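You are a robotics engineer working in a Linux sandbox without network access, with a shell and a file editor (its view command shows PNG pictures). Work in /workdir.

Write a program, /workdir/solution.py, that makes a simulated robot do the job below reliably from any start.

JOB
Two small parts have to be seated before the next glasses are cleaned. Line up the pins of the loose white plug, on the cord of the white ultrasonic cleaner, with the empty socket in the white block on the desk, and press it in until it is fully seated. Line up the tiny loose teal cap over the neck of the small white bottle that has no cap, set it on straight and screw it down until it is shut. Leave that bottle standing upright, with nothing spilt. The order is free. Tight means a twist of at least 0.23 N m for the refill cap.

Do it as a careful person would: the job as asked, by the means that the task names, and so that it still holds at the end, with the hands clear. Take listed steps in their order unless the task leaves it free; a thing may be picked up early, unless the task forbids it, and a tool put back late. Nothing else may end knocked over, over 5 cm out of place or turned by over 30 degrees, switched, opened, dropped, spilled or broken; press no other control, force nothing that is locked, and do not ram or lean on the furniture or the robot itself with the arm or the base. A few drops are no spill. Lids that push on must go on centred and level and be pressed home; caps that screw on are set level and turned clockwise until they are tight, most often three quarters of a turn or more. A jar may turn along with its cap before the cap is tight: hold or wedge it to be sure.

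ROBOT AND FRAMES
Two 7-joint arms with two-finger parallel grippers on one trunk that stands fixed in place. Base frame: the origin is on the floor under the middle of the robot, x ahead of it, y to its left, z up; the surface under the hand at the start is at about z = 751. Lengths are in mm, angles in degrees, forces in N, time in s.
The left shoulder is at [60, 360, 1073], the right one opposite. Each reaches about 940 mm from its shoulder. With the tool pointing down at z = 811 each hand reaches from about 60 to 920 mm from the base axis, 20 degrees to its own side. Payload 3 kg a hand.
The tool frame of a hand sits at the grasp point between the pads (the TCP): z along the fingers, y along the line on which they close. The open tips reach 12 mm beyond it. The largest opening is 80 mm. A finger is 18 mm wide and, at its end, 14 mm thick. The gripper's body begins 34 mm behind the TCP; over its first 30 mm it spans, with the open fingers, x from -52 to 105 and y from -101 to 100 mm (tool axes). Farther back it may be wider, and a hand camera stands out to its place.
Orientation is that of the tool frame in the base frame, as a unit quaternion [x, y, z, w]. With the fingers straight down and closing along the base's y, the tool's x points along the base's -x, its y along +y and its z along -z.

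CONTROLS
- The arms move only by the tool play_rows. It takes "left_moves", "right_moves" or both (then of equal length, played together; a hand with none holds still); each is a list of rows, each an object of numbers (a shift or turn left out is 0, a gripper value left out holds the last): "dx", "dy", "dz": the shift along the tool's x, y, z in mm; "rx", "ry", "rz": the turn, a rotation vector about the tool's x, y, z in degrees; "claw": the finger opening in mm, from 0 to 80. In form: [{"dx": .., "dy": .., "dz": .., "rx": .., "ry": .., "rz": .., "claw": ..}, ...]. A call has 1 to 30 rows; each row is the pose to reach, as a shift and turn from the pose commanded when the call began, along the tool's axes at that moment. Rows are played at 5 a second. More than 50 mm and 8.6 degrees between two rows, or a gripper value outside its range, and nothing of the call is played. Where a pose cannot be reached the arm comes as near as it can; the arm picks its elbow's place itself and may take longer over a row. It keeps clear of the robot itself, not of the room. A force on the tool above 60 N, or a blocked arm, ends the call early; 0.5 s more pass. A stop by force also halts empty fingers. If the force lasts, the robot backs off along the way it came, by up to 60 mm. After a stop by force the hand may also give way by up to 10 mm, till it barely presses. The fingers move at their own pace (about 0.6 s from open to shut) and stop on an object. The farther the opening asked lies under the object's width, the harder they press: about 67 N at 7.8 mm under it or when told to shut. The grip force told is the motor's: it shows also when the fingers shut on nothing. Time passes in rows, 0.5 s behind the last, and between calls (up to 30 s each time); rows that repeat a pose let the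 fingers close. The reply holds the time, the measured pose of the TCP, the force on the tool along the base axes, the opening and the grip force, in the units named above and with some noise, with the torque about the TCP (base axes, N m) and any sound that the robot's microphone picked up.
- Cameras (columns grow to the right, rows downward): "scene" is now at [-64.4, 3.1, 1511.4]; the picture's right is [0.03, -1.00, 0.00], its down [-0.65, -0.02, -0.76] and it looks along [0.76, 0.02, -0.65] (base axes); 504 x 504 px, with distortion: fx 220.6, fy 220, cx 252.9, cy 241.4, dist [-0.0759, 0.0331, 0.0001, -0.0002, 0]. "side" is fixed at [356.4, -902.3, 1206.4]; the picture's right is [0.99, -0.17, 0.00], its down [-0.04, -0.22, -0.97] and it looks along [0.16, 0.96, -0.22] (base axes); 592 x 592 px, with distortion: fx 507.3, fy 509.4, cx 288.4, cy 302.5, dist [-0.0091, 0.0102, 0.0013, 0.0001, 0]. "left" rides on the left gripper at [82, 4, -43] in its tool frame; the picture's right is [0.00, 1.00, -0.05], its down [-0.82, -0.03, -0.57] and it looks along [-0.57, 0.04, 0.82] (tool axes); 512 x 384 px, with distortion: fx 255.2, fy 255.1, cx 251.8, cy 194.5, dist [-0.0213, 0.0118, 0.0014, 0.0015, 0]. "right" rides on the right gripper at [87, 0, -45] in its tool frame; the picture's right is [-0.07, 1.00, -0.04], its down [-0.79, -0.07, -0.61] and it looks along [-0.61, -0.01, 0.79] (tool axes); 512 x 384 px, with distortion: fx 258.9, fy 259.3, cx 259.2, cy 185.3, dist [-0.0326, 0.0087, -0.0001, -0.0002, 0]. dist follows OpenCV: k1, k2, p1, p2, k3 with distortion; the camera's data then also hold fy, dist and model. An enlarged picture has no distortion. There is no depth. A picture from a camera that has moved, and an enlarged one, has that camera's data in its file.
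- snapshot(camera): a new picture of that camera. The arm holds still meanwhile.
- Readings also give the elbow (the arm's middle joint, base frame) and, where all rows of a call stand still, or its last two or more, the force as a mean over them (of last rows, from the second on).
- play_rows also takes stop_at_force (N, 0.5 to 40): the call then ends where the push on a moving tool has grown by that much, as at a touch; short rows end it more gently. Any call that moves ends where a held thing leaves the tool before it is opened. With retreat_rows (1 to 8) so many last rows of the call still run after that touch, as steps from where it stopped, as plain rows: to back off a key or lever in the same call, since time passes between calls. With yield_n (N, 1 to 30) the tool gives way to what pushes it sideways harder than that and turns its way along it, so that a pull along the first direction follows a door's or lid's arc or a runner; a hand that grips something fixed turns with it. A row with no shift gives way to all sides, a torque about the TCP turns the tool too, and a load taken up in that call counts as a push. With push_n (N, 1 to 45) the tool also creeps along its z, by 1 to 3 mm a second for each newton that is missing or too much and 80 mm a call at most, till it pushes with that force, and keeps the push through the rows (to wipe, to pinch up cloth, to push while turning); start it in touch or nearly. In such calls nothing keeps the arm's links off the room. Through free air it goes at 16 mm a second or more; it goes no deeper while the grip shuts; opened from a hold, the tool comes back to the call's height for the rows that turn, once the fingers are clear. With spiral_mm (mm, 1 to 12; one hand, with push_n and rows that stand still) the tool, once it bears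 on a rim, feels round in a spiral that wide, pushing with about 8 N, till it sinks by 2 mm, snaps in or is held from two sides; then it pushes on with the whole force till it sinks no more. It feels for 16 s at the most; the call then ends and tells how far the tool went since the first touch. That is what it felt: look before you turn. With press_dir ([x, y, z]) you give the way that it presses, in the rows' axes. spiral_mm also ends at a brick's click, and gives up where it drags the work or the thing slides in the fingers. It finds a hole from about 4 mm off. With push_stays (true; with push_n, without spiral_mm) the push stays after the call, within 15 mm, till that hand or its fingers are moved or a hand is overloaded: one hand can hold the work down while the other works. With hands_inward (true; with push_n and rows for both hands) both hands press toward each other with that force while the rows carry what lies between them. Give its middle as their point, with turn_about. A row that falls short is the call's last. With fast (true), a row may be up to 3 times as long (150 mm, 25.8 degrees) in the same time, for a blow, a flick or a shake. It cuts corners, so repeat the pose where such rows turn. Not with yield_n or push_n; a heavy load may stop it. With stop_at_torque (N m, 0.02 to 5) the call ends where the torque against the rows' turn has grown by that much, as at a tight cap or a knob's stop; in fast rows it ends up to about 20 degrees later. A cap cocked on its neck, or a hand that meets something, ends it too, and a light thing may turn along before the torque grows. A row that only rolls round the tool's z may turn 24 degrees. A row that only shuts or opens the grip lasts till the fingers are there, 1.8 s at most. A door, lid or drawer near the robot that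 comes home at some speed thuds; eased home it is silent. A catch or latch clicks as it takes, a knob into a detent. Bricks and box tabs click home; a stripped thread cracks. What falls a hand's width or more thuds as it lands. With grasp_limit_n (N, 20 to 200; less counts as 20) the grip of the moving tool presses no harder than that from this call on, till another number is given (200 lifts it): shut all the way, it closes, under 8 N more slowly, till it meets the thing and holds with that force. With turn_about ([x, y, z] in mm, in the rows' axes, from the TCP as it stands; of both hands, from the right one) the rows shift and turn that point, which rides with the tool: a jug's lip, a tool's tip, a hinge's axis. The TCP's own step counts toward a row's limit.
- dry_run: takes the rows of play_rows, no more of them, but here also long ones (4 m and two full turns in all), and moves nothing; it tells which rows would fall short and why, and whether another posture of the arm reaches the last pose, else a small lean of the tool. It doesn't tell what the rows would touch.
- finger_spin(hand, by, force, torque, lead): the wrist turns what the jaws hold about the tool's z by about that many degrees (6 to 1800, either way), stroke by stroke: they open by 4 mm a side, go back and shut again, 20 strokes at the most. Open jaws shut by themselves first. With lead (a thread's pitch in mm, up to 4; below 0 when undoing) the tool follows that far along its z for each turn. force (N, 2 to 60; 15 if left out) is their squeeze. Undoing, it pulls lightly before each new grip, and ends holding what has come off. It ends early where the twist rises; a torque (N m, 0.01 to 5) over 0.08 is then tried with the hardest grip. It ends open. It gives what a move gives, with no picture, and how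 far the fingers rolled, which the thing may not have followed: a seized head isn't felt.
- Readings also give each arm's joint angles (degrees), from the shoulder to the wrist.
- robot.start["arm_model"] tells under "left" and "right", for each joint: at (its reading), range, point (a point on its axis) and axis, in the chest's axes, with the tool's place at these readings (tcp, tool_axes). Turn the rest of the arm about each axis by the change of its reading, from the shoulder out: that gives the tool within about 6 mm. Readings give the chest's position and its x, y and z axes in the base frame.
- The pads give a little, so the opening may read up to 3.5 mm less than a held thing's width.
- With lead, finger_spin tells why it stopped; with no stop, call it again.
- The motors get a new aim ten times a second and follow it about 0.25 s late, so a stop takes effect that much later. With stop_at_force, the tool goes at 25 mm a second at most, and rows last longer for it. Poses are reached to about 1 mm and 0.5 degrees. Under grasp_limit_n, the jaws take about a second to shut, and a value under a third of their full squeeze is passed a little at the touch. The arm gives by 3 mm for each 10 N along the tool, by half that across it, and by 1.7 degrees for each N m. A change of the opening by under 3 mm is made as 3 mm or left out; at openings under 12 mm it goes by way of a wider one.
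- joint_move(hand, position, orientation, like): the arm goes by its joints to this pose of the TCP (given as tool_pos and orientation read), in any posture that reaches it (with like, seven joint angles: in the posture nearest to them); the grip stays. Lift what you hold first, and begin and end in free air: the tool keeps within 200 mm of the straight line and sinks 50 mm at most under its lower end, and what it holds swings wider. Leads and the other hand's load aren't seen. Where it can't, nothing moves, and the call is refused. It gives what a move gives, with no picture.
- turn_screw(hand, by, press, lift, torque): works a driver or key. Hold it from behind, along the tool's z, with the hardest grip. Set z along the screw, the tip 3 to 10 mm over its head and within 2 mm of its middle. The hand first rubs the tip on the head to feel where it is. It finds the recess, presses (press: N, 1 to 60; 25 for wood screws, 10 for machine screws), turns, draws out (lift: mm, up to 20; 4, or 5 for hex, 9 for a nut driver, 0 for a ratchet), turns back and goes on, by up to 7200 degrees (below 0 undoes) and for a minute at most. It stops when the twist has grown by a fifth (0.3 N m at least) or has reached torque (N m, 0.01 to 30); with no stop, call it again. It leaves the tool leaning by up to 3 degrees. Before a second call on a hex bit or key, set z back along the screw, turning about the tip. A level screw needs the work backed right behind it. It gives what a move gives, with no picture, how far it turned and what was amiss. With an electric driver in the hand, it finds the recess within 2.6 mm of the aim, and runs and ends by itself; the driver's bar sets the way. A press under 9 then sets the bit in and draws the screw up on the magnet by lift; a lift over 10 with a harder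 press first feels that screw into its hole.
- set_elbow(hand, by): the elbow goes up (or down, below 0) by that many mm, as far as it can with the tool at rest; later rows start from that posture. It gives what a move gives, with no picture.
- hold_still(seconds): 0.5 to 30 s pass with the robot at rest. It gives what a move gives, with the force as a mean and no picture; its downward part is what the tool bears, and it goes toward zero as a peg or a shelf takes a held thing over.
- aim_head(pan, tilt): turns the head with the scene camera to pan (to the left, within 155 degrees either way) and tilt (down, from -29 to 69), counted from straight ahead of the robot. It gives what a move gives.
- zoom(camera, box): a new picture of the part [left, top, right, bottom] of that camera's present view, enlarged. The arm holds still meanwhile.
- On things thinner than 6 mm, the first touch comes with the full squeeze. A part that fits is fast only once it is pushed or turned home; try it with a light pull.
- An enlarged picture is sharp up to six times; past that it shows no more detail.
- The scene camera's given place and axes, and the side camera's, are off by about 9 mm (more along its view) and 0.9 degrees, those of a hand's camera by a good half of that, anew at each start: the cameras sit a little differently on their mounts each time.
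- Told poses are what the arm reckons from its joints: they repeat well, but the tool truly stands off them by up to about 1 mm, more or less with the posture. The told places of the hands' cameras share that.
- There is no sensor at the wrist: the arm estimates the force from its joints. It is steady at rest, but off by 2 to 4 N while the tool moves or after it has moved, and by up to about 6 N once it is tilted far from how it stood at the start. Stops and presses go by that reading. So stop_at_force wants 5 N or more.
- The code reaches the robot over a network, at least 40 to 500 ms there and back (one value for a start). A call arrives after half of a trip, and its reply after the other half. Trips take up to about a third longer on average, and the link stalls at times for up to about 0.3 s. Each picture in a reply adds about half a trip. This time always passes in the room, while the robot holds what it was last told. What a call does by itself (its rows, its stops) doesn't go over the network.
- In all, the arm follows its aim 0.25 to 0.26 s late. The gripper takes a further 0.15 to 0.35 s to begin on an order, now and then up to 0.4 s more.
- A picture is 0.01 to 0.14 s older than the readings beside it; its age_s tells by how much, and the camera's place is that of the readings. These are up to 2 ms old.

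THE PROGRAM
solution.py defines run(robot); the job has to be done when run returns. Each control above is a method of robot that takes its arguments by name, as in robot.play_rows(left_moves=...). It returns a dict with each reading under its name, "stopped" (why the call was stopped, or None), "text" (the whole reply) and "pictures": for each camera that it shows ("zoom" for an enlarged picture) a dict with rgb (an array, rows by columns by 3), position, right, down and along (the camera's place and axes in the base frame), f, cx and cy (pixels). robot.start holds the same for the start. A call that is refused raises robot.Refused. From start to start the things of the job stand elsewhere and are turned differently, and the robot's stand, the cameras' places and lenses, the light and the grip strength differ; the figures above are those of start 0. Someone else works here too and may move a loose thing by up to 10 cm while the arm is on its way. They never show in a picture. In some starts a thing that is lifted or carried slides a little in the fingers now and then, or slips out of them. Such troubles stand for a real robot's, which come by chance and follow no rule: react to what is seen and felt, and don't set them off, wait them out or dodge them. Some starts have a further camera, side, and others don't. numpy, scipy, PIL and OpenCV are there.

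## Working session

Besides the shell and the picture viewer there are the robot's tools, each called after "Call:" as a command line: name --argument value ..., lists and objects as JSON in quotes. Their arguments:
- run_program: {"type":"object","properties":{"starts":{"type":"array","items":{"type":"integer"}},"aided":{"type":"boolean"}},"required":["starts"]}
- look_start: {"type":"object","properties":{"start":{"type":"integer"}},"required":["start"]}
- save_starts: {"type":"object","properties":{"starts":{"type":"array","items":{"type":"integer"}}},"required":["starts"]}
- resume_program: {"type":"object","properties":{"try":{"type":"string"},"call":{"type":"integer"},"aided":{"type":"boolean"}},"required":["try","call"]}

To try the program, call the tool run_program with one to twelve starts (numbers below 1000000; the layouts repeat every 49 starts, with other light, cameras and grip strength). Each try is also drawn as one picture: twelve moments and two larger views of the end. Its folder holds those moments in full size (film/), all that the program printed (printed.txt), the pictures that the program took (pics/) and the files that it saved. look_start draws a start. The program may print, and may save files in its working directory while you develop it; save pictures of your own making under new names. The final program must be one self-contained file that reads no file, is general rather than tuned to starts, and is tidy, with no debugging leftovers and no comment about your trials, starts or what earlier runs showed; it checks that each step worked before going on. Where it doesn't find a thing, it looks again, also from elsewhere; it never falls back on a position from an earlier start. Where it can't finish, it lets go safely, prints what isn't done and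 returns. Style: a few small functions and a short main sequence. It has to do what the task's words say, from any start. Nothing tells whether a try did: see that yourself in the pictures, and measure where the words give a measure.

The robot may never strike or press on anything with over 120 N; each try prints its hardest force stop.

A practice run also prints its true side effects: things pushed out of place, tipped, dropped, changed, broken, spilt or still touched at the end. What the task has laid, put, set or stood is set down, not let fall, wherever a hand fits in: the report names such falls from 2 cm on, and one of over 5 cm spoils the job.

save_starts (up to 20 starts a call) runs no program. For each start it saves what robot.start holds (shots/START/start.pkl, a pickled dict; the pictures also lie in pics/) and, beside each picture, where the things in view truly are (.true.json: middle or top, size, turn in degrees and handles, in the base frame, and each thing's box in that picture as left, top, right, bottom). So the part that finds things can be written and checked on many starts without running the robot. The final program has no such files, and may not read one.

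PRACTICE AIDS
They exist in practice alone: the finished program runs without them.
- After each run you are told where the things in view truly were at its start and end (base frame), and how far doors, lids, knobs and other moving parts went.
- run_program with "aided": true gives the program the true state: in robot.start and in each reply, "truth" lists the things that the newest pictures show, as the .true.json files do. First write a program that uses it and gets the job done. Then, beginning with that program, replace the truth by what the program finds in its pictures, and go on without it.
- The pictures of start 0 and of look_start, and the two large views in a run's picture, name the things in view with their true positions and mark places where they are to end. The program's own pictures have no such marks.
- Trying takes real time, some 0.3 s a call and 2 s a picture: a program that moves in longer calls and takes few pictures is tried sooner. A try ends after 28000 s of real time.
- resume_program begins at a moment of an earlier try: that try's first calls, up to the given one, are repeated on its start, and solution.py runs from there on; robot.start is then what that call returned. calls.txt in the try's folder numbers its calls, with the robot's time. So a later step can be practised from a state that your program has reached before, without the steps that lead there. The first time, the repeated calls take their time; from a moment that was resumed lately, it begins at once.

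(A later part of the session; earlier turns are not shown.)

```bash
cd /workdir && cat src/c_move.py
```

```text
class Room:
    """Boxes that the arms keep clear of, in the desk frame.

    That frame lies on the desk under the socket's holes, with x into the socket and y to the left.
    """

    def __init__(self):
        self.desk = None
        self.boxes = {
            "shelf": [(-80, 95, 250), (235, 1000, 320)], "shelf end": [(-80, 68, 234), (235, 95, 320)],
            "shelf leg": [(50, 68, 0), (200, 105, 250)], "block": [(0, -54, 0), (70, 54, 128)],
            "cleaner": [(-252, 290, 0), (-122, 500, 100)], "glasses": [(-52, 229, 0), (-22, 365, 44)],
            "temples": [(-40, 240, 0), (115, 380, 42)],
            "lamp": [(-80, -240, 285), (240, -60, 460)], "monitor": [(70, 400, 320), (170, 1030, 680)],
            "jug": [(-530, 615, 0), (-245, 940, 150)], "left things": [(-300, 545, 0), (235, 1200, 130)],
            "back": [(130, -400, 0), (400, 1200, 250)], "wall": [(240, -900, 0), (400, 1500, 1500)],
            "side wall": [(-1500, -900, 0), (400, -720, 1500)]}

    def at(self, *point):
        return apply(self.desk, point)

    def note_bottle(self, foot):
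        """The bottle is kept as its axis; clearance() adds its radius."""
        x, y, _ = apply(inverse(self.desk), foot)
        self.boxes["bottle"] = [(x, y, 0), (x, y, 90)]

    def clearance(self, centres, radii, skip):
        """For each set of spheres, the least gap to the boxes and the least height over the desk."""
        local = apply(inverse(self.desk), centres).astype(np.float32).T.copy()
        gaps = np.inf
        for name, box in self.boxes.items():
            if name not in skip:
                gap = np.sqrt(sum((v - v.clip(low, high)) ** 2 for v, low, high in zip(local, *np.float32(box))))
                gaps = np.minimum(gaps, gap - 23 * (name == "bottle"))
        return (gaps.T - radii).min(1), (local[2].T - radii).min(1)

    def hides(self, target, eye):
        line = np.linspace(target + unit(eye - target), eye, 100)[None]
        return self.clearance(line, 0, skip=("glasses", "temples", "jug"))[0][0] <= 0


class Arm:
    """One arm: its readings, its moves and the choice of its postures."""

    def __init__(self, cell, side):
        self.cell, self.side = cell, side
        self.mount = inverse(self.tool) @ cell.lenses[side].pose
        self.kin = Kinematics(cell.state["arm_model"][side], cell.state["chest position"], self.mount)
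        self.rest = tool_pose((400, 480 if side == "left" else -480, 1200), 180)

    def read(self, name):
        return np.array(self.cell.state[f"{self.side}_{name}"], float)

    @property
    def tool(self):
        return pose(self.read("tool_pos"), Rotation.from_quat(self.read("orientation")).as_rotvec(degrees=True))

    @property
    def other(self):
        return self.cell.right if self.side == "left" else self.cell.left

    def play(self, steps, claw=None, **options):
        """Play steps given in the tool frame; tells why the call was stopped, if it was."""
        rows = [dict(zip(("dx", "dy", "dz", "rx", "ry", "rz"), map(float, (*T[:3, 3], *turn_of(T))))) for T in steps]
        if claw is not None:
            rows = [dict(row, claw=claw) for row in rows]
        return self.cell.do("play_rows", **{f"{self.side}_moves": rows}, **options)["stopped"]

    def move(self, goal, pace=40, **options):
        """Go straight to the goal. The last row is short, so that the arm settles exactly."""
        step = inverse(self.tool) @ goal
        way, turn = length(step[:3, 3]), length(turn_of(step))
        count = int(max(way / pace, turn / 8)) + 1
        if count > 28:
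            return self.move(between(self.tool, goal, [0.5])[0], pace, **options) or self.move(goal, pace, **options)
        last = 1 / max(way / 2.5, turn / 1.2, 1)
        shares = [*np.linspace(0, 1 - last, count + 1)[1:], 1] if last < 0.5 else [1]
        return self.play(between(np.eye(4), step, shares), **options)

    def settle(self, goal):
        """Go to the goal and take out what error is left."""
        self.move(goal, 20)
        for _ in range(3):
            step = inverse(self.tool) @ goal
            if max(length(step[:3, 3]), length(turn_of(step))) < 0.3:
                break
            self.play([step @ pose((0, 0, -2.5))] * 2 + [step])

    def grip(self, claw, force=200):
        self.play([np.eye(4)], claw, grasp_limit_n=force)
        return self.read("finger_gap")

    def clearance(self, Q, claw, skip=(), beside=None):
        """For each posture, the least gap to the room and the robot, and the least height over the desk."""
        centres, radii = self.kin.spheres(Q, claw)
        gap, height = self.cell.room.clearance(centres[:, :-3], radii[:-3], skip)
        beside = self.other.read("joint angles") if beside is None else beside
        others, sizes = self.other.kin.spheres(beside[None], 60)
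        apart = (cdist(centres.reshape(-1, 3), others[0]) - sizes).min(1).reshape(len(Q), -1)
        own = length(centres[:, :-8, None] - centres[:, None, -4:]) - radii[:-8, None] - radii[-4:]
        return np.minimum(gap, np.minimum((apart - radii).min(1), own.min((1, 2)))), height

    def hand_gaps(self, routes, claw, floor=0, skip=()):
        """For each route (a list of poses), the least gap that the hand alone has at its poses."""
        centres, radii = self.kin.hand_spheres(claw)
        gap, height = self.cell.room.clearance(apply(np.reshape(routes, (-1, 4, 4)), centres), radii, skip)
        return np.minimum(gap, height - floor).reshape(len(routes), -1).min(1)

    def choose(self, routes, claw, merit=0.0, margin=25, least=0, floor=0, skip=(), beside=None, seeds=SEEDS):
        """Of several routes the best that the arm can follow clear of everything, or None."""
        routes, now, gap = np.array(routes), self.read("joint angles"), self.hand_gaps(routes, claw, floor, skip)
        merit = np.broadcast_to(merit, len(routes))
        promise = np.where(gap > least, merit + 2 * np.minimum(gap / margin, 1), -np.inf)
        order, best = np.argsort(-promise)[:min(600, (gap > least).sum())], None
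        for batch in (order[k:k + 30] for k in range(0, len(order), 30)):
            if best and best.worth > promise[batch[0]] + 0.3:
                break
            index = np.repeat(batch, len(seeds) + 1)
            Q = np.tile([now, *seeds], (len(batch), 1))[:, None]
            ease = np.full(len(Q), np.inf)
            for step in range(4 * routes.shape[1] - 3):
                goals, = between(routes[index, step // 4], routes[index, (step + 3) // 4], [step % 4 / 4])
                postures, keep = self.kin.solve(Q[:, -1], goals, 5 if step else 20)
                gap_now, height = self.clearance(postures, claw, skip, beside)
                gap_now = np.minimum(gap_now, height - floor)
                ease = np.minimum(ease, 2 * np.minimum(gap_now / margin, 1) + np.minimum(self.kin.slack(postures) / 20, 1))
                keep &= gap_now > least
                Q, index, ease = np.concatenate([Q, postures[:, None]], 1)[keep], index[keep], ease[keep]
                if not len(Q):
                    break
            worth = ease + merit[index] - length(Q[:, 1, :5:2]) / 400 - length(Q[:, 1] - now) / 600
            best = best_plan([best] + [Plan(w, self, routes[i], q[1::4]) for w, i, q in zip(worth, index, Q)])
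        return best

    def rate(self, ways):
        """For chains of postures: their cost, the way covered along each, and how far it stays within safe gaps."""
        Q = ways.reshape(-1, 7)
        gap, height = np.reshape(self.clearance(Q, self.read("finger_gap")), (2, len(ways), -1))
        places = (self.kin.chain(Q)[:, 6] @ self.kin.tool)[:, :3, 3].reshape(len(ways), -1, 3)
        strides = length(np.gradient(places, axis=1)) + 2 * length(np.gradient(ways, axis=1))
        risk = 60 * np.maximum(0, 1 - gap / 90) ** 3 + 30 * np.maximum(0, 1 - height / 160) ** 2
        run, gap = strides.cumsum(1), np.minimum(gap, height)
        needed = np.minimum(gap[:, :1] + run / 12, gap[:, -1:] + (run[:, -1:] - run) / 12).clip(max=45) - 10
        return (strides * (1 + risk)).sum(1), run, (gap - needed).min(1)

    def way_to(self, goal):
        """Postures that lead to the goal in short stages, well clear of things and high over the desk."""
        curve = binom.pmf(range(5), 4, np.linspace(0, 1, 60)[:, None])
        best = np.linspace(self.read("joint angles"), goal, 5)
        for spread in (0, 35, 50, 70):
            middle = best
            while spread > 4:
                knots = np.tile(best, (32, 1, 1))
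                knots[1:, 1:4] = RNG.normal(middle[1:4], spread, (31, 3, 7)).clip(self.kin.low + 5, self.kin.high - 5)
                cost, _, safety = self.rate(curve @ knots)
                knots = knots[np.argsort(cost - 100 * np.minimum(safety, 0))]
                best, middle, spread = knots[0], knots[:6].mean(0), spread * 0.8
            cost, run, safety = (value[0] for value in self.rate(curve @ best[None]))
            if safety > 0 and (spread or cost < 1.3 * run[-1]):
                stops = np.linspace(0, run[-1], int(run[-1] / 220) + 2)[1:]
                return (curve @ best)[np.searchsorted(run, stops)]
        raise Failed("the arm has no clear way")

    def travel(self, goal):
        """Go to a posture by the joints."""
        for Q in self.way_to(goal):
            T = self.kin.chain(Q[None])[0, 6] @ self.kin.tool
            if self.cell.do("joint_move", hand=self.side, position=T[:3, 3].tolist(), like=Q.tolist(),
                            orientation=Rotation.from_matrix(T[:3, :3]).as_quat().tolist())["stopped"]:
                raise Failed("the arm met something on its way")

    def park(self):
        if length((self.tool - self.rest)[:3, 3]) > 20:
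            begin([self.choose([[self.rest]], 80)])

    def view(self, target, reach):
        """An enlarged picture of what lies within reach of the target."""
        return self.cell.zoom(self.side, self.tool @ self.mount, target, reach)

    def aim(self, target, side, slope, distance, rolls=range(-180, 180, 30)):
        """Point the camera at the target from about that side, slope and distance; tells whether it could."""
        for back, drop, swing in itertools.product((0, 50, 110, 190), (0, 12, -12), (0, 20, -20)):
            camera = pose(target, (side + swing + 90) * UP) @ pose(turn=(drop - slope - 90, 0, 0))
            camera = camera @ pose((0, 0, -distance - back))
            if not self.cell.room.hides(target, camera[:3, 3]):
                routes = [[camera @ pose(turn=roll * UP) @ inverse(self.mount)] for roll in rolls]
                plan = self.choose(routes, 80, margin=80, least=45, floor=65)
                if plan:
                    self.travel(plan.postures[0])
                    return True
        return False

    def approach(self, goal):
        """Go to the goal gently; on meeting something, go back."""
        start = self.tool
        if self.move(goal, 5, stop_at_force=12):
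            self.move(start, 15)
            raise Failed("the hand met something on its way")
        self.settle(goal)

    def take(self, width, force=200):
        if abs(self.grip(0, force) - width) > 3.5:
            raise Failed("the fingers missed what they should take")

    def carry(self, way):
        for goal in way:
            if self.move(goal, 15) or self.read("finger_gap") < 15:
                raise Failed("what the hand carried slipped out or got caught")

    def put_down(self, way):
        """Carry what is held along the way, the last leg of it only till it touches."""
        self.carry(way[:-1])
        self.move(way[-1], 5, stop_at_force=7)

    def press(self, direction, force, **options):
        self.play([np.eye(4)] * 12, push_n=force, press_dir=(direction @ self.tool[:3, :3]).tolist(), **options)

    def withdraw(self, claw, way):
        """Let go and draw back along the fingers."""
        self.grip(claw)
        self.move(self.tool @ pose((0, 0, -way)), 15)


def best_plan(plans):
    return max(filter(None, plans), key=lambda plan: plan.worth, default=None)


def begin(plans):
    """Bring an arm to the start of the best of the plans."""
    plan = best_plan(plans)
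    if plan is None:
        raise Failed("no arm can get there")
    plan.arm.other.park()
    plan.arm.travel(plan.postures[0])
    return plan


class Cell:
    """The robot with its newest readings, and the room."""

    def __init__(self, robot):
        self.robot, self.state, self.room = robot, dict(robot.start), Room()
        self.lenses = {name: View(picture) for name, picture in robot.start["pictures"].items()}
        self.corrections = {name: np.eye(4) for name in self.lenses}
        self.arms = self.left, self.right = Arm(self, "left"), Arm(self, "right")

    def do(self, control, **arguments):
        try:
            reply = getattr(self.robot, control)(**arguments)
        except self.robot.Refused as refusal:
            raise Failed(f"{control} was refused: {refusal}") from None
        self.state.update(reply)
        return reply

    def turn_head(self, pan, tilt):
        self.do("aim_head", pan=pan, tilt=tilt)
        self.lenses["scene"] = View(self.do("snapshot", camera="scene")["pictures"]["scene"])

    def view(self, target, reach):
        """An enlarged picture from the head of what lies within reach of the target."""
        return self.zoom("scene", self.lenses["scene"].pose, target, reach)

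    def zoom(self, camera, place, target, reach):
        lens = self.lenses[camera]
        x, y, depth = apply(inverse(place @ self.corrections[camera]), target)
        half = lens.size * min(0.5, reach * lens.focal / depth / lens.size[1])
        middle = np.clip(lens.middle + lens.focal * np.array([x, y]) / depth, half, lens.size - half)
        box = [int(v) for v in (*(middle - half), *(middle + half))]
        return View(self.do("zoom", camera=camera, box=box)["pictures"]["zoom"], self.corrections[camera])
```

```bash
cd /workdir && cat src/d_view.py src/e_fit.py src/f_find.py
```

```text
# ---------------------------------------------------------------- pictures

class View:
    """A picture with its camera."""

    def __init__(self, picture, correction=np.eye(4)):
        self.rgb = cv2.GaussianBlur(np.asarray(picture["rgb"], np.float32), (0, 0), 1)
        axes = np.array([picture[name] for name in ("right", "down", "along")]).T
        self.pose = pose(picture["position"], turn_of(axes)) @ correction
        self.focal, self.middle = picture["f"], np.array([picture["cx"], picture["cy"]])
        self.size = np.array(self.rgb.shape[1::-1])
        self.tones = 3 * self.rgb - 2 * self.rgb.mean(2, keepdims=True)

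    def project(self, points):
        local = apply(inverse(self.pose), points)
        return self.middle + self.focal * local[..., :2] / local[..., 2:]

    def rays(self, pixels):
        return unit(np.insert(pixels - self.middle, 2, self.focal, -1)) @ self.pose[:3, :3].T

    def on_level(self, pixels, height):
        eye, rays = self.pose[:3, 3], self.rays(pixels)
        return eye + rays * (height - eye[2]) / rays[..., 2:]

    def scale(self, point):
        """Pixels to the mm at that point."""
        return self.focal / apply(inverse(self.pose), point)[..., 2]

    def disc(self, height, width):
        """A filter kernel of that width in mm, for things at that height in the middle of the picture."""
        size = int(width * self.scale(self.on_level(self.size / 2, height))) | 1
        return cv2.getStructuringElement(cv2.MORPH_ELLIPSE, (size, size))


def circle(radius, height=0.0):
    angles = np.linspace(0, 2 * np.pi, 48, endpoint=False)
    return np.c_[radius * np.cos(angles), radius * np.sin(angles), np.full(48, height)]


def sample(image, pixels):
    return cv2.remap(image, pixels.astype(np.float32), None, cv2.INTER_LINEAR, borderMode=cv2.BORDER_REPLICATE)


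def find_holes(view, height):
    """Pixels of the socket's left and right hole: a pair of black dots on a wide, light ground."""
    grey = view.rgb.mean(2)
    ground = cv2.morphologyEx(grey, cv2.MORPH_CLOSE, view.disc(height, 10))
    dark = 0.65 - grey / (ground + 1)
    labels, count = ndimage.label(dark > 0)
    dots = np.reshape(ndimage.center_of_mass(dark, labels, range(1, count + 1)), (-1, 2))[:, ::-1]
    places = view.on_level(dots, height)
    best, found = 0.45, None
    for pair in np.argwhere(length(places[:, None] - places - (0, 19, 0)) < 6):
        around = places[pair].mean(0) + np.r_[circle(3), circle(19)][:, ::-1]
        light = sample(grey, view.project(around[None]))
        contrast = (light.min() - sample(grey, dots[None, pair]).max()) / (light.max() + 10)
        if contrast > best:
            best, found = contrast, dots[pair]
    return found


def calibrate(sights, desk):
    """From sights of the holes (camera, view, pixels): the desk frame and how each camera really sits."""
    spreads = {"scene": [5, 5, 11, 0.6, 0.6, 0.6], "left": [3, 3, 7, 0.3, 0.3, 0.3], "right": [3, 3, 7, 0.3, 0.3, 0.3]}

    def unpack(x):
        errors = x[4:].reshape(3, 6) * list(spreads.values())
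        return desk @ pose(x[:3], x[3] * UP), dict(zip(spreads, pose(errors[:, :3], errors[:, 3:])))

    def misses(x):
        frame, corrections = unpack(x)
        holes, found = apply(frame, [(0, 9.5, 80), (0, -9.5, 80)]), [x[4:]]
        for camera, view, pixels in sights:
            local = apply(inverse(view.pose @ corrections[camera]), holes)
            a, b = (pixels - view.middle) * local[:, 2:] / view.focal - local[:, :2]
            found += [(a + b) / 0.8, (a - b) * view.scale(holes[0]) / 0.15]
        return np.concatenate(found)

    r = least_squares(misses, np.zeros(22), loss="soft_l1", f_scale=2)
    calibrate.r = r
    return unpack(r.x)


# ---------------------------------------------------------------- shapes and their outlines

def turned(*profile):
    """Points of a body of revolution, from pairs of radius and height."""
    return np.concatenate([circle(*ring) for ring in profile])


def rounded_box(size, radius):
    ball = unit(np.array(list(itertools.product((-1, -0.4, -0.01, 0.01, 0.4, 1), repeat=3))))
    return np.sign(ball) * (np.array(size) / 2 - radius) + radius * ball


# A shape is a list of convex parts. The origin is under the cap and the bottle, and in the plug's middle.
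CAP = [turned((12.2, 0), (12.2, 14), (11.4, 15.2))]
BOTTLE = [turned((19.5, 0), (22.1, 2.6), (22.1, 75.5), (19, 84.3), (9.7, 91)), turned((9.7, 90), (9.7, 104))]
PLUG = [rounded_box((35, 39, 23), 4), apply(pose(2 * UP, (90, 0, 0)), turned((5.2, 18.5), (5.2, 34))),
        *(turned((2.3, -11), (2.3, -29), (1.1, -31)) + (x, 0, 0) for x in (-9.5, 9.5))]


def outline(shape, place, view):
    """Points on the shape's silhouette, their pixels, and the outward directions there in the picture."""
    points, normals, hulls = [], [], []
    for part in shape:
        part = apply(place, part)
        ring = cv2.convexHull(view.project(part).astype(np.float32), returnPoints=False)[:, 0]
        corners = part[np.r_[ring, ring[0]]]
        pixels = view.project(corners)
        sides = np.diff(pixels, axis=0)
        outward = unit(sides[:, ::-1] * (1, -1))
        run = np.r_[0, length(sides).cumsum()]
        stops = np.arange(0, run[-1], view.scale(place[:3, 3]))
        points.append(np.array([np.interp(stops, run, values) for values in corners.T]).T)
        normals.append(outward[np.searchsorted(run, stops, "right") - 1])
        hulls.append((outward, (outward * pixels[1:]).sum(1)))
    points, normals = np.concatenate(points), np.concatenate(normals)
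    pixels = view.project(points)
    shown = ((pixels > 5) & (pixels < view.size - 5)).all(1)
    for outward, levels in hulls:
        shown &= (pixels @ outward.T - levels).max(1) > -0.1
    return points[shown], pixels[shown], normals[shown]


def edges(shape, place, view, reach):
    """For each outline point: how a change of pose moves it, the way to the nearby edge, its blur and its strength."""
    points, pixels, normals = outline(shape, place, view)
    if not len(points):
        return np.zeros((0, 9))
    ways, scale = np.linspace(-reach, reach, 31), view.scale(points)[:, None]
    line = pixels[:, None] + (ways * scale)[..., None] * normals[:, None]
    ahead, behind = (sample(view.tones, line + side * normals[:, None]) for side in (1.5, -1.5))
    change = length(ahead - behind) / (length(ahead + behind).mean(1, keepdims=True) + 100)
    odds = (change * np.exp(-(ways / reach) ** 2) + 1e-4) ** 4
    odds /= odds.sum(1, keepdims=True)
    way = odds @ ways
    rays = view.rays(pixels) @ view.pose[:3, :3]
    across = np.c_[normals, -(normals * rays[:, :2]).sum(1) / rays[:, 2]] @ view.pose[:3, :3].T @ place[:3, :3]
    swing = np.radians(np.cross(apply(inverse(place), points), across))
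    return np.c_[across, swing, way, odds @ ways ** 2 - way ** 2, np.tanh(change.max(1) / 0.04) ** 2]


def fit(shape, place, views, freedom, reaches=(8, 6, 4, 3, 2, 1.5, 1, 1, 0.7)):
    """Move the shape till its outline lies on edges. Gives the share of it that does, and the pose.

    freedom tells how far it may shift along and turn about each of its axes in one round.
    """
    for reach in reaches:
        found = np.concatenate([edges(shape, place, view, reach) for view in views])
        J, (way, blur, strength) = found[:, :6] * freedom, found[:, 6:].T
        weighted = J.T * strength / (blur + way ** 2 + (reach / 3) ** 2) / 5
        step = np.linalg.solve(weighted @ J + np.eye(6), weighted @ way) * freedom
        place = place @ pose(step[:3], step[3:])
    return Fit((strength * (abs(way) < reach / 2)).sum() / (len(way) + 1), place)


def best_fit(fits):
    return max(fits, key=lambda found: found.share)


def whiteness(view, plug):
    """For each pixel, how much more its colour is like the plug's body than like the surroundings."""
    body = np.zeros(view.rgb.shape[:2], np.uint8)
    cv2.fillConvexPoly(body, cv2.convexHull(view.project(apply(plug, PLUG[0] * 0.93)).astype(np.int32)), 1)
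    red, green, blue = np.log(view.rgb + 10).reshape(-1, 3).T
    bins = np.clip([(red + green) * 7 - 40, (red - green) * 40 + 20, (blue - green) * 40 + 20], 0, 39).astype(int)
    bins = np.ravel_multi_index(bins, (40,) * 3).reshape(body.shape)
    inside, outside = (np.bincount(bins[part], minlength=40 ** 3).reshape((40,) * 3) / part.sum() for part in (body > 0, body == 0))
    inside = np.maximum.accumulate(ndimage.gaussian_filter(inside, 0.8), axis=0)
    return (inside / (inside + 2 * ndimage.gaussian_filter(outside, 0.8) + 1e-5)).ravel()[bins].astype(np.float32)


def blobs(view, colour, height, narrow, wide):
    """Places at that height where a patch between two widths stands out by that colour, the strongest first."""
    signal = cv2.morphologyEx(np.log(view.rgb + 25) @ np.float32(colour), cv2.MORPH_OPEN, view.disc(height, narrow))
    ring = [np.roll(signal, step, (0, 1)) for step in circle(len(view.disc(height, wide)) / 2)[::2, :2].astype(int)]
    peaks = cv2.GaussianBlur(signal - np.sort(ring, axis=0)[18], view.disc(height, 2 * narrow).shape, 0)
    rows, columns = np.nonzero((peaks == cv2.dilate(peaks, view.disc(height, 3 * narrow))) & (peaks > 0.03))
    return view.on_level(np.c_[columns, rows][np.argsort(-peaks[rows, columns])], height)


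# ---------------------------------------------------------------- finding things

def survey(cell):
    """Find the socket, and with it the desk frame and the true seats of the cameras."""
    for arm in cell.arms:
        arm.move(arm.rest)
    height = 751 + 80
    for pan, y in ((0, -170), (-20, -400), (10, 100)):
        cell.turn_head(pan, 45)
        view = cell.view((870, y, height), 260)
        holes = find_holes(view, height)
        if holes is not None:
            break
    else:
        raise Failed("the socket was not found")
    sights = [("scene", view, holes)]
    cell.room.desk = pose(view.on_level(holes, height).mean(0) - 80 * UP)
    cell.room.boxes["unknown"] = [(-620, -80, 0), (-220, 600, 110)]
    for arm in (cell.right, cell.left):
        for side, slope, distance, roll in ((180, 35, 400, 180), (180, 22, 250, 180), (205, 35, 260, 260),
                                            (155, 35, 260, 100), (180, 45, 230, 20)):
            target = cell.room.at(0, 0, 80)
            if arm.aim(target, side, slope, distance, (roll, roll - 30, roll + 30)):
                view = arm.view(target, 70)
                holes = find_holes(view, target[2])
                if holes is not None:
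                    sights.append((arm.side, view, holes))
                    cell.room.desk, corrections = calibrate(sights, cell.room.desk)
        arm.park()
        if sum(sight[0] == arm.side for sight in sights) < 2:
            raise Failed("the socket could not be seen from near by")
    cell.corrections = corrections
    cell.turn_head(0, 45)


def spots(cell, low, high, colour, height, narrow, wide):
    """Where a thing may be in a part of the desk, with the camera that shows it: the head's, then a hand's."""
    room, low, high = cell.room, np.array(low), np.array(high)
    middle = room.at(*(low + high) / 2, height)
    for arm in cell.arms:
        arm.park()
    for camera, side in ((cell, None), (cell.right, 250), (cell.right, 130)):
        if side is None or camera.aim(middle, side, 60, 420):
            view = camera.view(middle, max(high - low) / 2)
            places = blobs(view, colour, middle[2], narrow, wide)
            local = apply(inverse(room.desk), places)[:, :2]
            places = places[((local > low) & (local < high)).all(1)]
            yield from [(camera, place) for place in places if not room.hides(place, view.pose[:3, 3])][:3]


def measure(camera, shape, foot, rise=4):
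    """The fit of an upright thing that stands near that point; rise is how far its height may be off."""
    height = shape[-1][:, 2].max()
    view = camera.view(foot + height / 2 * UP, 35 + height / 2.5)
    place = fit(shape, pose(foot), [view], (8, 8, 0, 0, 0, 0), (18, 14, 10, 7, 5)).place
    return fit(shape, place, [view], (4, 4, rise, 0, 0, 0), (4, 3, 2, 1.5, 1.5, 1.2, 1.2, 1.2))


def find_bottle(cell):
    """The foot of the bottle that stands in front of the cleaner, and whether the cap is on it."""
    for name in ("unknown", "bottle"):
        cell.room.boxes.pop(name, None)
    for camera, place in spots(cell, (-630, -100), (-210, 610), WHITE, 78, 20, 70):
        share, place = measure(camera, BOTTLE, place - 78 * UP, rise=0)
        if share > 0.65:
            foot = place[:3, 3]
            cell.room.note_bottle(foot)
            view = camera.view(foot + 90 * UP, 60)
            top, body = np.log(sample(view.rgb, view.project(foot + np.outer((104, 50), UP))[None])[0] + 25) @ TEAL
            return foot, top - body > 0.15
    raise Failed("no standing bottle was found")


def fit_cap(views, middle):
    """The pose of the loose cap, whichever way up it lies. Its open end shows a rim around a hollow."""
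    guesses = [pose(middle, spin * UP) @ pose(turn=(tip, 0, 0)) for spin, tip in ((0, 0), (0, 90), (60, 90), (120, 90))]
    share, cap = best_fit(fit(CAP, guess @ pose(-7.6 * UP), views, (5, 5, 5, 10, 10, 0), (14, 10, 7, 5, 4, 3, 2, 1.5, 1.5, 1.5))
                          for guess in guesses)
    ends = (cap, cap @ pose(15.2 * UP, (180, 0, 0)))
    view, k = min(itertools.product(views, (0, 1)), key=lambda pair: unit(pair[0].pose[:3, 3] - middle) @ ends[pair[1]][:3, 2])
    rim, inside = sample(view.rgb[..., 1], view.project(apply(ends[k], np.array([circle(10.8), circle(8)]))))
    fit_cap.hollow = abs(rim - inside).mean() / rim.mean()
    return Fit(share, ends[k] if abs(rim - inside).mean() > 0.12 * rim.mean() else ends[1 - k])


def find_cap(cell):
    arm = cell.right
    for _, place in spots(cell, (-630, -200), (-100, 610), TEAL, 10, 12, 45):
        views = [arm.view(place, 40) for side in (235, 180, 125) if arm.aim(place, side, 45, 260)]
        if len(views) > 1:
            share, cap = fit_cap(views, place)
            if share > 0.7:
                return cap
    raise Failed("the cap was not found")


def confirm(arm, shape, foot, slack):
    """The exact foot of a thing, by a look from the hand just before it is touched."""
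    share, place = measure(arm, shape, foot)
    if share < 0.6 or length(place[:3, 3] - foot) > slack:
        raise Failed("a thing is no longer where it was seen")
    return place[:3, 3]


def fit_plug(views, middle, desk_height):
    """The plug's pose: first its body, then the side with the cord and the face with the pins."""
    free, fine = (5, 5, 5, 10, 10, 10), (5, 4, 3, 2, 2, 1.5, 1.2, 1.2)
    turns = Rotation.random(70, random_state=RNG).as_rotvec(degrees=True)
    body = best_fit(fit(PLUG[:1], pose(RNG.normal(middle, (11, 11, 4)), turn), views, free, (12, 9, 9, 6, 4, 4, 2, 1.2)) for turn in turns)
    for _ in range(25):
        body = best_fit([body, fit(PLUG[:1], body.place @ pose(RNG.normal(0, 2, 3), RNG.normal(0, 12, 3)), views, free, fine)])
    white = [whiteness(view, body.place) for view in views]
    options = []
    for spin, flip in itertools.product((0, 90, 180, 270), (0, 180)):
        share, place = fit(PLUG, body.place @ pose(turn=spin * UP) @ pose(turn=(0, flip, 0)), views, free, fine[2:])
        sleeve = apply(place, [(0, -y, 2) for y in range(27, 39)])
        cord = np.mean([sample(w, view.project(sleeve[None])) for view, w in zip(views, white)])
        lowest = apply(place, np.concatenate(PLUG))[:, 2].min() - desk_height - 1
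        options.append(Fit(share + cord / 4 + place[2, 2] / 20 - max(0, abs(lowest) - 4) / 60, place))
    fit_plug.options = options
    return best_fit(options)


def cord_votes(view, plug):
    """For each pixel, from -1 to 1, how much it looks like the cord: white and thin."""
    vote = np.clip(cv2.medianBlur(whiteness(view, plug), 3) * 6 - 1.5, -1, 1)
    vote[cv2.dilate(cv2.erode(vote, view.disc(plug[2, 3], 16)), view.disc(plug[2, 3], 22)) > 0] = 0
    vote = cv2.GaussianBlur(vote, (0, 0), 1.2)
    vote[[0, -1]] = vote[:, [0, -1]] = 0
    return vote


def trace_cord(room, views, plug):
    """The cord's course from the plug to the cleaner, by a beam search in steps of 10 mm."""
    votes, outlet = [cord_votes(view, plug) for view in views], room.at(*CORD_OUTLET)
    cords, scores = apply(plug, [(0, -24, 2), (0, -34, 2)])[None], np.zeros(1)
    for left in range(CORD_LENGTH - 10, -1, -10):
        parents = RNG.integers(len(cords), size=30000)
        last = unit(cords[parents, -1] - cords[parents, -2])
        ahead = unit(RNG.normal(last, 0.3))
        points = cords[parents, -1:] + ahead[:, None] * [[3.3], [6.7], [10]]
        ends, height = points[:, -1], points[:, -1, 2] - room.desk[2, 3]
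        scores = scores[parents] + sum(sample(vote, view.project(points)).mean(1) for vote, view in zip(votes, views))
        scores -= 3 * length(ahead - last) ** 2 + np.maximum(-height, height / 300) + np.maximum(0, length(ends - outlet) - left) / 5
        order = np.argsort(-scores)
        keep = order[np.sort(np.unique(ends[order] // 4 @ (1, 1e3, 1e6), return_index=True)[1])[:800]]
        cords, scores = np.concatenate([cords[parents[keep]], ends[keep, None]], 1), scores[keep]
    trace_cord.score = scores[0]
    return ndimage.gaussian_filter1d(ndimage.zoom(cords[0], (3, 1), order=1), 3, axis=0, mode="nearest")


def find_plug(cell):
    """The pose of the loose plug and the course of its cord."""
    arm, room = cell.right, cell.room
    for _, place in spots(cell, (-420, -80), (90, 340), WHITE, 28, 16, 70):
        near, wide = [], []
        for side, slope in ((250, 45), (190, 75), (185, 40), (125, 50)):
            if arm.aim(place, side, slope, 260):
                near.append(arm.view(place, 60))
                wide.append(arm.view(place, 300))
        if len(near) > 1:
            share, plug = fit_plug(near, place, room.desk[2, 3])
            if share > 0.85:
                return plug, trace_cord(room, wide, plug)
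    raise Failed("the plug was not found")
```

```bash
cd /workdir && cat src/g_cap.py src/h_plug.py src/i_plugging.py
```

```text
# ---------------------------------------------------------------- the cap

def hook(arm, held, mouth, heading, turn):
    """Catch the neck with one side of the cap's rim, level the cap and lower it; tells whether it sank on."""
    def at(out, depth, tilt):
        rim = pose(mouth, heading * UP) @ pose((10.3 + out, 0, -depth), (0, tilt, 0))
        return rim @ pose((-10.3, 0, 0), (turn - heading) * UP) @ inverse(held)

    arm.settle(at(2.8, -6, 18))
    path = ((2.8, -2, 18), (2.8, 2, 18), (2.8, 2, 18), (0, 2, 18), (-1.5, 2, 18), (-2.2, 2.3, 12), (-2.8, 2.6, 6),
            (-3.3, 3, 0), (-3.3, 3, 0))
    before = arm.read("wrist_force")[2]
    arm.play([inverse(arm.tool) @ at(*step) for step in path])
    if arm.read("wrist_force")[2] - before < 6:
        arm.move(at(-2, 13, 0), 2, stop_at_force=7)
    return (arm.tool @ held)[2, 3] < mouth[2] - 4


def seat_cap(arm, held, bottle, heading):
    """Set the held cap on the neck, each new try at a slightly different turn."""
    home = bottle
    for turn in (0, 10, -10, 5, -5, 15, 2, 12, -8, 7, -3, -13):
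        arm.carry([tool_pose(bottle + 150 * UP, heading)])
        bottle = confirm(arm, BOTTLE, bottle, 25)
        cap = arm.tool @ held
        cap = fit(CAP, cap, [arm.view(cap[:3, 3], 30)], (0.1, 0.3, 3, 0, 0.5, 0), (6, 4, 3, 2, 1.5, 1)).place
        held = inverse(arm.tool) @ cap
        towards_home = heading if (bottle - home) @ arm.tool[:3, 0] > -6 else heading + 180
        if hook(arm, held, bottle + 104 * UP, towards_home, turn):
            return
    raise Failed("the cap did not go on the neck")


def set_cap(plan, cap, bottle):
    """Pick the upright cap up and set it on the bottle."""
    _, arm, route, _ = begin([plan])
    heading = heading_of(route[0])
    arm.grip(50)
    arm.approach(tool_pose(confirm(arm, CAP, cap, 25) + 60 * UP, heading))
    try:
        grasp = tool_pose(confirm(arm, CAP, cap, 25) + 16 * UP, heading)
        arm.approach(grasp)
        arm.take(24.4)
        arm.carry([shifted(grasp, 125 * UP)])
        seat_cap(arm, pose(16 * UP, (180, 0, 0)), bottle, heading)
    except Failed:
        if 20 < arm.read("finger_gap") < 30:
            arm.put_down([shifted(arm.tool, 25 * UP), shifted(grasp, 125 * UP), grasp])
        raise
    finally:
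        arm.withdraw(50, 110)


def rearrange_cap(cell, cap, bottle):
    """Move the cap to an open spot and, unless it is upright, tip it about a quarter turn towards that."""
    middle, (x, y, z) = apply(cap, 7.6 * UP), cap[:3, 2]
    middle[2] = max(apply(cap, CAP[0])[:, 2].min(), cell.room.desk[2, 3]) + 17.5
    headings = range(0, 360, 20) if abs(z) > 0.7 else [np.degrees(np.arctan2(y, x))]
    moves = [(h + a, lean, lean) for h in headings for a in (0, 180) for lean in (0, 30, 45)]
    if z < 0.7:
        moves += [move for h in headings for low in (-28, -23, -18) for move in ((h, low, 48), (h + 180, 48, low))]
    places = [cell.room.at(-400, y, 17.5) for y in range(-80, 300, 40)]
    place = min((p for p in places if length(p - bottle) > 190), key=lambda p: length(p - middle))
    routes, merits = [], []
    for (heading, first, last), swing in itertools.product(moves, (0, 70, -70, 140, -140)):
        pick, put = tool_pose(middle, heading, first), tool_pose(place, heading + swing, last)
        routes.append([shifted(T, z * UP) for T, z in ((pick, 110), (pick, 0), (pick, 20), (put, 20), (put, 0))])
        merits.append(abs(last - first) / 10 - abs(swing) / 200)
    _, arm, route, _ = begin([arm.choose(routes, 50, merits, margin=12) for arm in cell.arms])
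    arm.grip(50)
    try:
        arm.approach(route[1])
        arm.take(24.4)
        arm.put_down(route[2:])
    finally:
        arm.grip(50)
        arm.move(shifted(arm.tool, 110 * UP), 20)


def put_cap_on(cell, bottle):
    """Bring the cap to where it can be taken from above, if need be, and set it on the bottle."""
    for _ in range(6):
        cap = find_cap(cell)
        foot = cap[:3, 3]
        stops = ((foot, 130, 0), (foot, 16, 0), (foot, 130, 0), (bottle, 150, 0), (bottle, 122, 18), (bottle, 122, -18))
        routes = [[tool_pose(p + z * UP, heading, lean) for p, z, lean in stops] for heading in range(0, 360, 20)]
        plan = cap[2, 2] > 0.9 and best_plan(arm.choose(routes, 50, margin=20, least=6) for arm in cell.arms)
        if plan:
            return set_cap(plan, foot, bottle)
        rearrange_cap(cell, cap, bottle)
    raise Failed("the cap could not be turned upright")


def plan_screwing(cell, bottle):
    """Plans for one hand to hold the bottle from the side and the other to turn the cap from across it."""
    holds = []
    for arm, heading in itertools.product(cell.arms, range(0, 360, 15)):
        grips = [tool_pose(bottle + z * UP, heading, lean) @ pose((0, 0, -3)) for lean, z in ((84, 62), (78, 57), (70, 50))]
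        plan = arm.choose([[g @ pose((50, 0, -80)), g @ pose((10, 0, -55)), g] for g in grips], 70, margin=15, skip=["bottle"])
        holds += [plan] if plan else []
    options = list(itertools.product((50, 62), (245, 225, 205, 185, 165), (60, 30)))
    pairs = []
    for hold in sorted(holds, key=lambda plan: -plan.worth):
        routes = []
        for lean, across, stroke in options:
            turn = [tool_pose(bottle + 108 * UP, heading_of(hold.route[0]) + across - a, lean) for a in (0, stroke)]
            routes.append([turn[0] @ pose((0, 0, -60)), *turn])
        beside = hold.postures[-1]
        turn = hold.arm.other.choose(routes, 40, [o[2] / 50 for o in options], 20, skip=["bottle"], beside=beside)
        pairs += [(hold, turn)] if turn else []
        if len(pairs) == 8:
            break
    if not pairs:
        raise Failed("there is no room for both hands at the bottle")
    return max(pairs, key=lambda pair: pair[0].worth + pair[1].worth)


def stroke(arm, turns, squeeze, enough):
    """Turn the cap by each of the turns till the twist is enough, and let go. Gives the twist that it bore."""
    def twist():
        return -arm.other.read("ft_torque")[2]

    arm.grip(0, squeeze)
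    down, start = -arm.tool[2, :3], twist()
    for turn in turns:
        steps = [pose(turn=down * a) for a in np.linspace(0, turn, int(turn / 7) + 2)[1:]]
        arm.play(steps, **(dict(push_n=6, press_dir=down.tolist()) if turn > 5 else {}))
        if twist() - start > enough:
            break
    loaded = twist()
    arm.grip(40)
    return min(loaded - start, loaded - twist())


def screw_cap(cell, seen):
    """Hold the bottle and turn the cap down till it has borne the twist twice."""
    hold, turn = plan_screwing(cell, seen)
    holder, arm = hold.arm, turn.arm
    sweep = length(turn_of(inverse(turn.route[1]) @ turn.route[2]))
    with contextlib.ExitStack() as afterwards:
        holder.grip(70)
        holder.travel(hold.postures[0])
        holder.move(shifted(hold.route[1], confirm(holder, BOTTLE, seen, 25) - seen), 15)
        afterwards.callback(holder.move, hold.route[0], 15)
        bottle = confirm(holder, BOTTLE, seen, 25)
        holder.approach(shifted(hold.route[2], bottle - seen))
        afterwards.callback(holder.withdraw, 70, 50)
        holder.take(43, 45)
        arm.grip(40)
        arm.travel(turn.postures[0])
        afterwards.callback(arm.park)
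        grasp = shifted(turn.route[1], confirm(arm, CAP, bottle + 96 * UP, 9) - seen - 95 * UP)
        arm.approach(grasp)
        afterwards.callback(arm.withdraw, 40, 60)
        for _ in range(int(900 / sweep)):
            if stroke(arm, [sweep], 22, 1) > 0.1:
                arm.settle(grasp)
                if all(stroke(arm, [1] * 10, 45, 0.45) > 0.3 for _ in range(2)):
                    return
            grasp = shifted(grasp, -sweep / 180 * UP)
            arm.settle(grasp)
    raise Failed("the cap did not become tight")


def shut_bottle(cell):
    bottle, capped = find_bottle(cell)
    if not capped:
        put_cap_on(cell, bottle)
        bottle, capped = find_bottle(cell)
    if not capped:
        raise Failed("the cap is not on the bottle")
    screw_cap(cell, bottle)


# ---------------------------------------------------------------- the plug

def seat_of(room, out=0.0):
    """The plug's pose in the socket, cord down, or that far out of it."""
    return room.desk @ pose((-11.5 - out, 0, 80), (0, 0, -90)) @ pose(turn=(90, 0, 0))


def swung(T, turn):
    """The pose turned about its own origin, by a rotation vector in the base's axes."""
    return pose(T[:3, 3], turn) @ pose(turn=turn_of(T))


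def unwinding(room, plug, cord):
    """The turn about the vertical that points the plug's cord at the robot and takes the coils out of it."""
    far = np.outer(np.geomspace(3, 3000, 90), UP)
    line = np.r_[plug[:3, 3] + far[::-1], cord + np.linspace(10 * UP, 0, len(cord)), cord[-1] - far]
    steps, apart = np.gradient(line, axis=0), line[:, None] - line
    writhe = np.degrees(((np.cross(steps[:, None], steps) * apart).sum(2) / (length(apart) ** 3 + 1)).sum() / 2)
    x, y, _ = plug[:3, 1] @ room.desk[:3, :3]
    turns = np.arange(-360, 361, 360) - np.degrees(np.arctan2(y, x))
    unwinding.writhe = writhe
    return min(turns, key=lambda turn: abs(turn + writhe + 20))


def hindrance(arm, grasp, cord):
    """How badly the hand gets into the cord, or its fingertips into other things, on the way to a grasp."""
    centres, radii = arm.kin.hand_spheres(PLUG_CLAW)
    tips = np.array([(0, side * (PLUG_CLAW / 2 + 7), 2) for side in (1, -1)])
    swept = np.concatenate([apply(inverse(grasp), cord) + back * UP for back in range(0, 80, 12)])
    body, ends = np.max(radii + 5 - cdist(swept, centres), initial=0), np.max(15 - cdist(swept, tips), initial=0)
    gap = np.min(arm.cell.room.clearance(apply(grasp, tips)[None], 12, ()))
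    return body / 12 + ends / 6 + max(0, 6 - gap)


def side_grasps(plug, slants):
    """Ways to take the plug by its sides: tool pose, the plug's pose in the hand once it is squared, and merit."""
    for skew, level in itertools.product((0, 15, -15, 28, -28, 36, -36), (1, 0)):
        across = unit(apply(pose(turn=skew * UP), plug[:3, 0] * (1, 1, level)))
        angle = np.degrees(np.arccos(min(1, across @ plug[:3, 0])))
        if angle < 39 and (level or abs(plug[2, 0]) > 0.1):
            squared = swung(plug, angle * unit(np.cross(plug[:3, 0], across)))
            for slant, way_round in itertools.product(slants, (1, -1)):
                grip = tool_pose((0, 0, 0), 90 * way_round, -slant * way_round) @ pose(-7 * UP)
                yield squared @ grip, inverse(grip), -(angle / 28) ** 2


def end_grasps(plug):
    """The same for taking it by its ends, beside the cord, as is needed to roll it over."""
    for slant, way_round in itertools.product(range(0, 360, 10), (0, 180)):
        grip = tool_pose(2 * UP, way_round, slant) @ pose(-19.5 * UP)
        yield plug @ grip, inverse(grip), -1 - abs(grip[2, 2]) ** 8


def lift_route(grasp, spot, swing):
    """Poses that take the plug, bring it to the spot with the fingers down and swing it round there."""
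    swinging = [tool_pose(spot, heading_of(grasp) + swing * k / 3) for k in range(4)]
    return [grasp @ pose(-75 * UP), grasp, shifted(grasp, 20 * UP), *swinging]


def plan_plugging(cell, plug, cord):
    """A plan that takes the plug from the desk to the socket in one grasp, or None."""
    room, routes, merits = cell.room, [], []
    turn = unwinding(room, plug, cord)
    for grasp, held, merit in side_grasps(plug, range(10, 70, 8)):
        merit -= hindrance(cell.right, grasp, cord) + ((np.degrees(np.arccos(-held[2, 2])) - 40) / 30) ** 2
        for spot, short in itertools.product(((-190, 100, 85), (-240, 110, 85)), (0, 45)):
            route = lift_route(grasp, room.at(*spot), turn - np.clip(turn, -short, short))
            routes.append(route + [seat_of(room, out) @ inverse(held) for out in (50, 0)])
            merits.append(merit - short / 200)
    return best_plan(arm.choose(routes, PLUG_CLAW, merits, margin=20, least=3) for arm in cell.arms if routes)


def plan_shifting(cell, plug, cord):
    """A plan that lays the plug on an open part of the desk, pins down and cord unwound as far as can be, or None."""
    room, routes, merits = cell.room, [], []
    turn = unwinding(room, plug, cord) + 70
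    for grasp, held, merit in (*side_grasps(plug, range(0, 360, 10)), *end_grasps(plug)):
        if grasp[2, 2] > 0 or cell.right.hand_gaps([[grasp]], PLUG_CLAW)[0] < 3:
            continue
        merit -= hindrance(cell.right, grasp, cord)
        for lean in (0, 25, -25, 50, -50):
            lying = tool_pose((0, 0, 0), 0, lean) @ held
            height, askew = 1 - apply(lying, np.concatenate(PLUG))[:, 2].min(), np.arccos(lying[2, :3] @ (0, 0.4, 0.9))
            for share, y in itertools.product((1, 0.7, 0.4, 0), (50, 100)) if height > 17 else ():
                put = tool_pose(room.at(-200, y, height), heading_of(grasp) + share * turn, lean)
                route = lift_route(grasp, room.at(-210, 100, 85), share * turn)
                routes.append(route + [shifted(put, 25 * UP), put, put @ pose(-75 * UP)])
                merits.append(merit - 3 * askew - (1 - share) * abs(turn) / 70 - y / 200)
    return best_plan(arm.choose(routes, PLUG_CLAW, merits, margin=20, least=3) for arm in cell.arms if routes)


def take_plug(plan, plug):
    """Follow the plan as far as its grasp, looking at the plug twice on the way in case it has moved."""
    _, arm, route, _ = begin([plan])
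    arm.grip(PLUG_CLAW)
    seen = plug
    try:
        for short in (32, 0):
            view = arm.view(seen[:3, 3], 55)
            share, seen = fit(PLUG, seen, [view], (3, 3, 1, 4, 4, 4), (10, 7, 5, 4, 3, 2, 1.5, 1.5))
            moved = (seen - plug)[:3, 3] * (1, 1, 0)
            log('  confirm plug', round(share,2), (seen - plug)[:3, 3], turn_of(inverse(plug) @ seen)); store('take', view=pack(view), plug=plug, seen=seen)
            if share < 0.55 or length(moved) > 15:
                raise Failed("the plug is no longer where it was seen")
            arm.approach(shifted(route[1], moved) @ pose(-short * UP))
        arm.take(37)
    except Failed:
        arm.grip(PLUG_CLAW)
        arm.move(route[0], 15)
        raise


def insert_plug(arm, held):
    """Bring the pins of the held plug into the holes, far enough for it to stay there."""
    room = arm.cell.room

    def gap():
        return (inverse(seat_of(room)) @ arm.tool @ held)[2, 3]

    for _ in range(3):
        plug = arm.tool @ held
        view = arm.view(plug[:3, 3], 42)
        share, seen = fit(PLUG, plug, [view], (0.3, 3, 3, 5, 0.3, 0.3), (6, 5, 4, 3, 2, 1.5, 1.2, 1))
        d = inverse(plug) @ seen; log('  in hand', round(share,2), d[:3, 3], turn_of(d)); store('hand', view=pack(view), plug=plug, seen=seen)
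        held = inverse(arm.tool) @ seen
        ready, near, home = (seat_of(room, out) @ inverse(held) for out in (50, 27, 6))
        if not arm.choose([[ready, home]], PLUG_CLAW, seeds=()):
            raise Failed("the plug has turned in the fingers")
        arm.settle(near)
        show(arm, '  near', PN + ['socket'])
        arm.move(home, 2, stop_at_force=8)
        show(arm, '  touch %.1f' % gap(), PN)
        if gap() > 15.5:
            arm.press(room.desk[:3, 0], 15, spiral_mm=5)
            show(arm, '  spiral %.1f' % gap(), PN)
        if gap() < 15.5:
            arm.move(shifted(arm.tool, (gap() - 4) * room.desk[:3, 0]), 2, stop_at_force=15)
            show(arm, '  in %.1f' % gap(), PN)
            return
        arm.carry([ready])
    raise Failed("the pins did not find the holes")


def press_plug(cell):
    """Press the plug home with the tips of the shut fingers."""
    room, routes, merits = cell.room, [], []
    for lean, heading, way_round in itertools.product((85, 75, 65, 55), (0, 15, -15, 30), (1, -1)):
        tip = room.desk @ tool_pose((-23, 0, 80), heading + 90 - 90 * way_round, lean * way_round) @ pose(-12 * UP)
        routes.append([shifted(tip, ahead * room.desk[:3, 0]) for ahead in (-60, 22)])
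        merits.append(-((90 - lean) / 25) ** 2 - (heading / 25) ** 2 + way_round / 2)
    _, arm, route, q = begin([arm.choose(routes, 0, merits, margin=20, least=3) for arm in cell.arms])
    log('  press with', arm.side, brief(route[0]), q.round())
    arm.grip(0, 20)
    def back(): return apply(inverse(room.desk), apply(arm.tool, 12 * UP))
    arm.move(route[1], 3, stop_at_force=6)
    show(arm, '  touch %s' % back(), PN)
    for f in (15, 30, 45):
        arm.press(room.desk[:3, 0], f)
        show(arm, '  press %d %s' % (f, back()), PN)
    arm.move(route[0], 10)
    store('seated', view=pack(arm.view(room.at(-11, 0, 80), 45)))
    show(arm, '  after', PN + ['socket'])


def plug_in(cell):
    """Lay the plug where one grasp can bring it to the socket, if need be, and plug it in."""
    for shifts in range(5):
        plug, cord = find_plug(cell)
        cell.right.park()
        plan = plan_plugging(cell, plug, cord)
        other = plan_shifting(cell, plug, cord) if not plan or plan.worth < 0.8 - 1.5 * shifts else None
        if not other:
            break
        take_plug(other, plug)
        try:
            other.arm.put_down(other.route[2:-1])
        finally:
            other.arm.withdraw(PLUG_CLAW, 75)
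    take_plug(plan, plug)
    try:
        plan.arm.carry(plan.route[2:-1])
        insert_plug(plan.arm, inverse(plan.route[-1]) @ seat_of(cell.room))
    finally:
        plan.arm.withdraw(PLUG_CLAW, 60)
    press_plug(cell)
```

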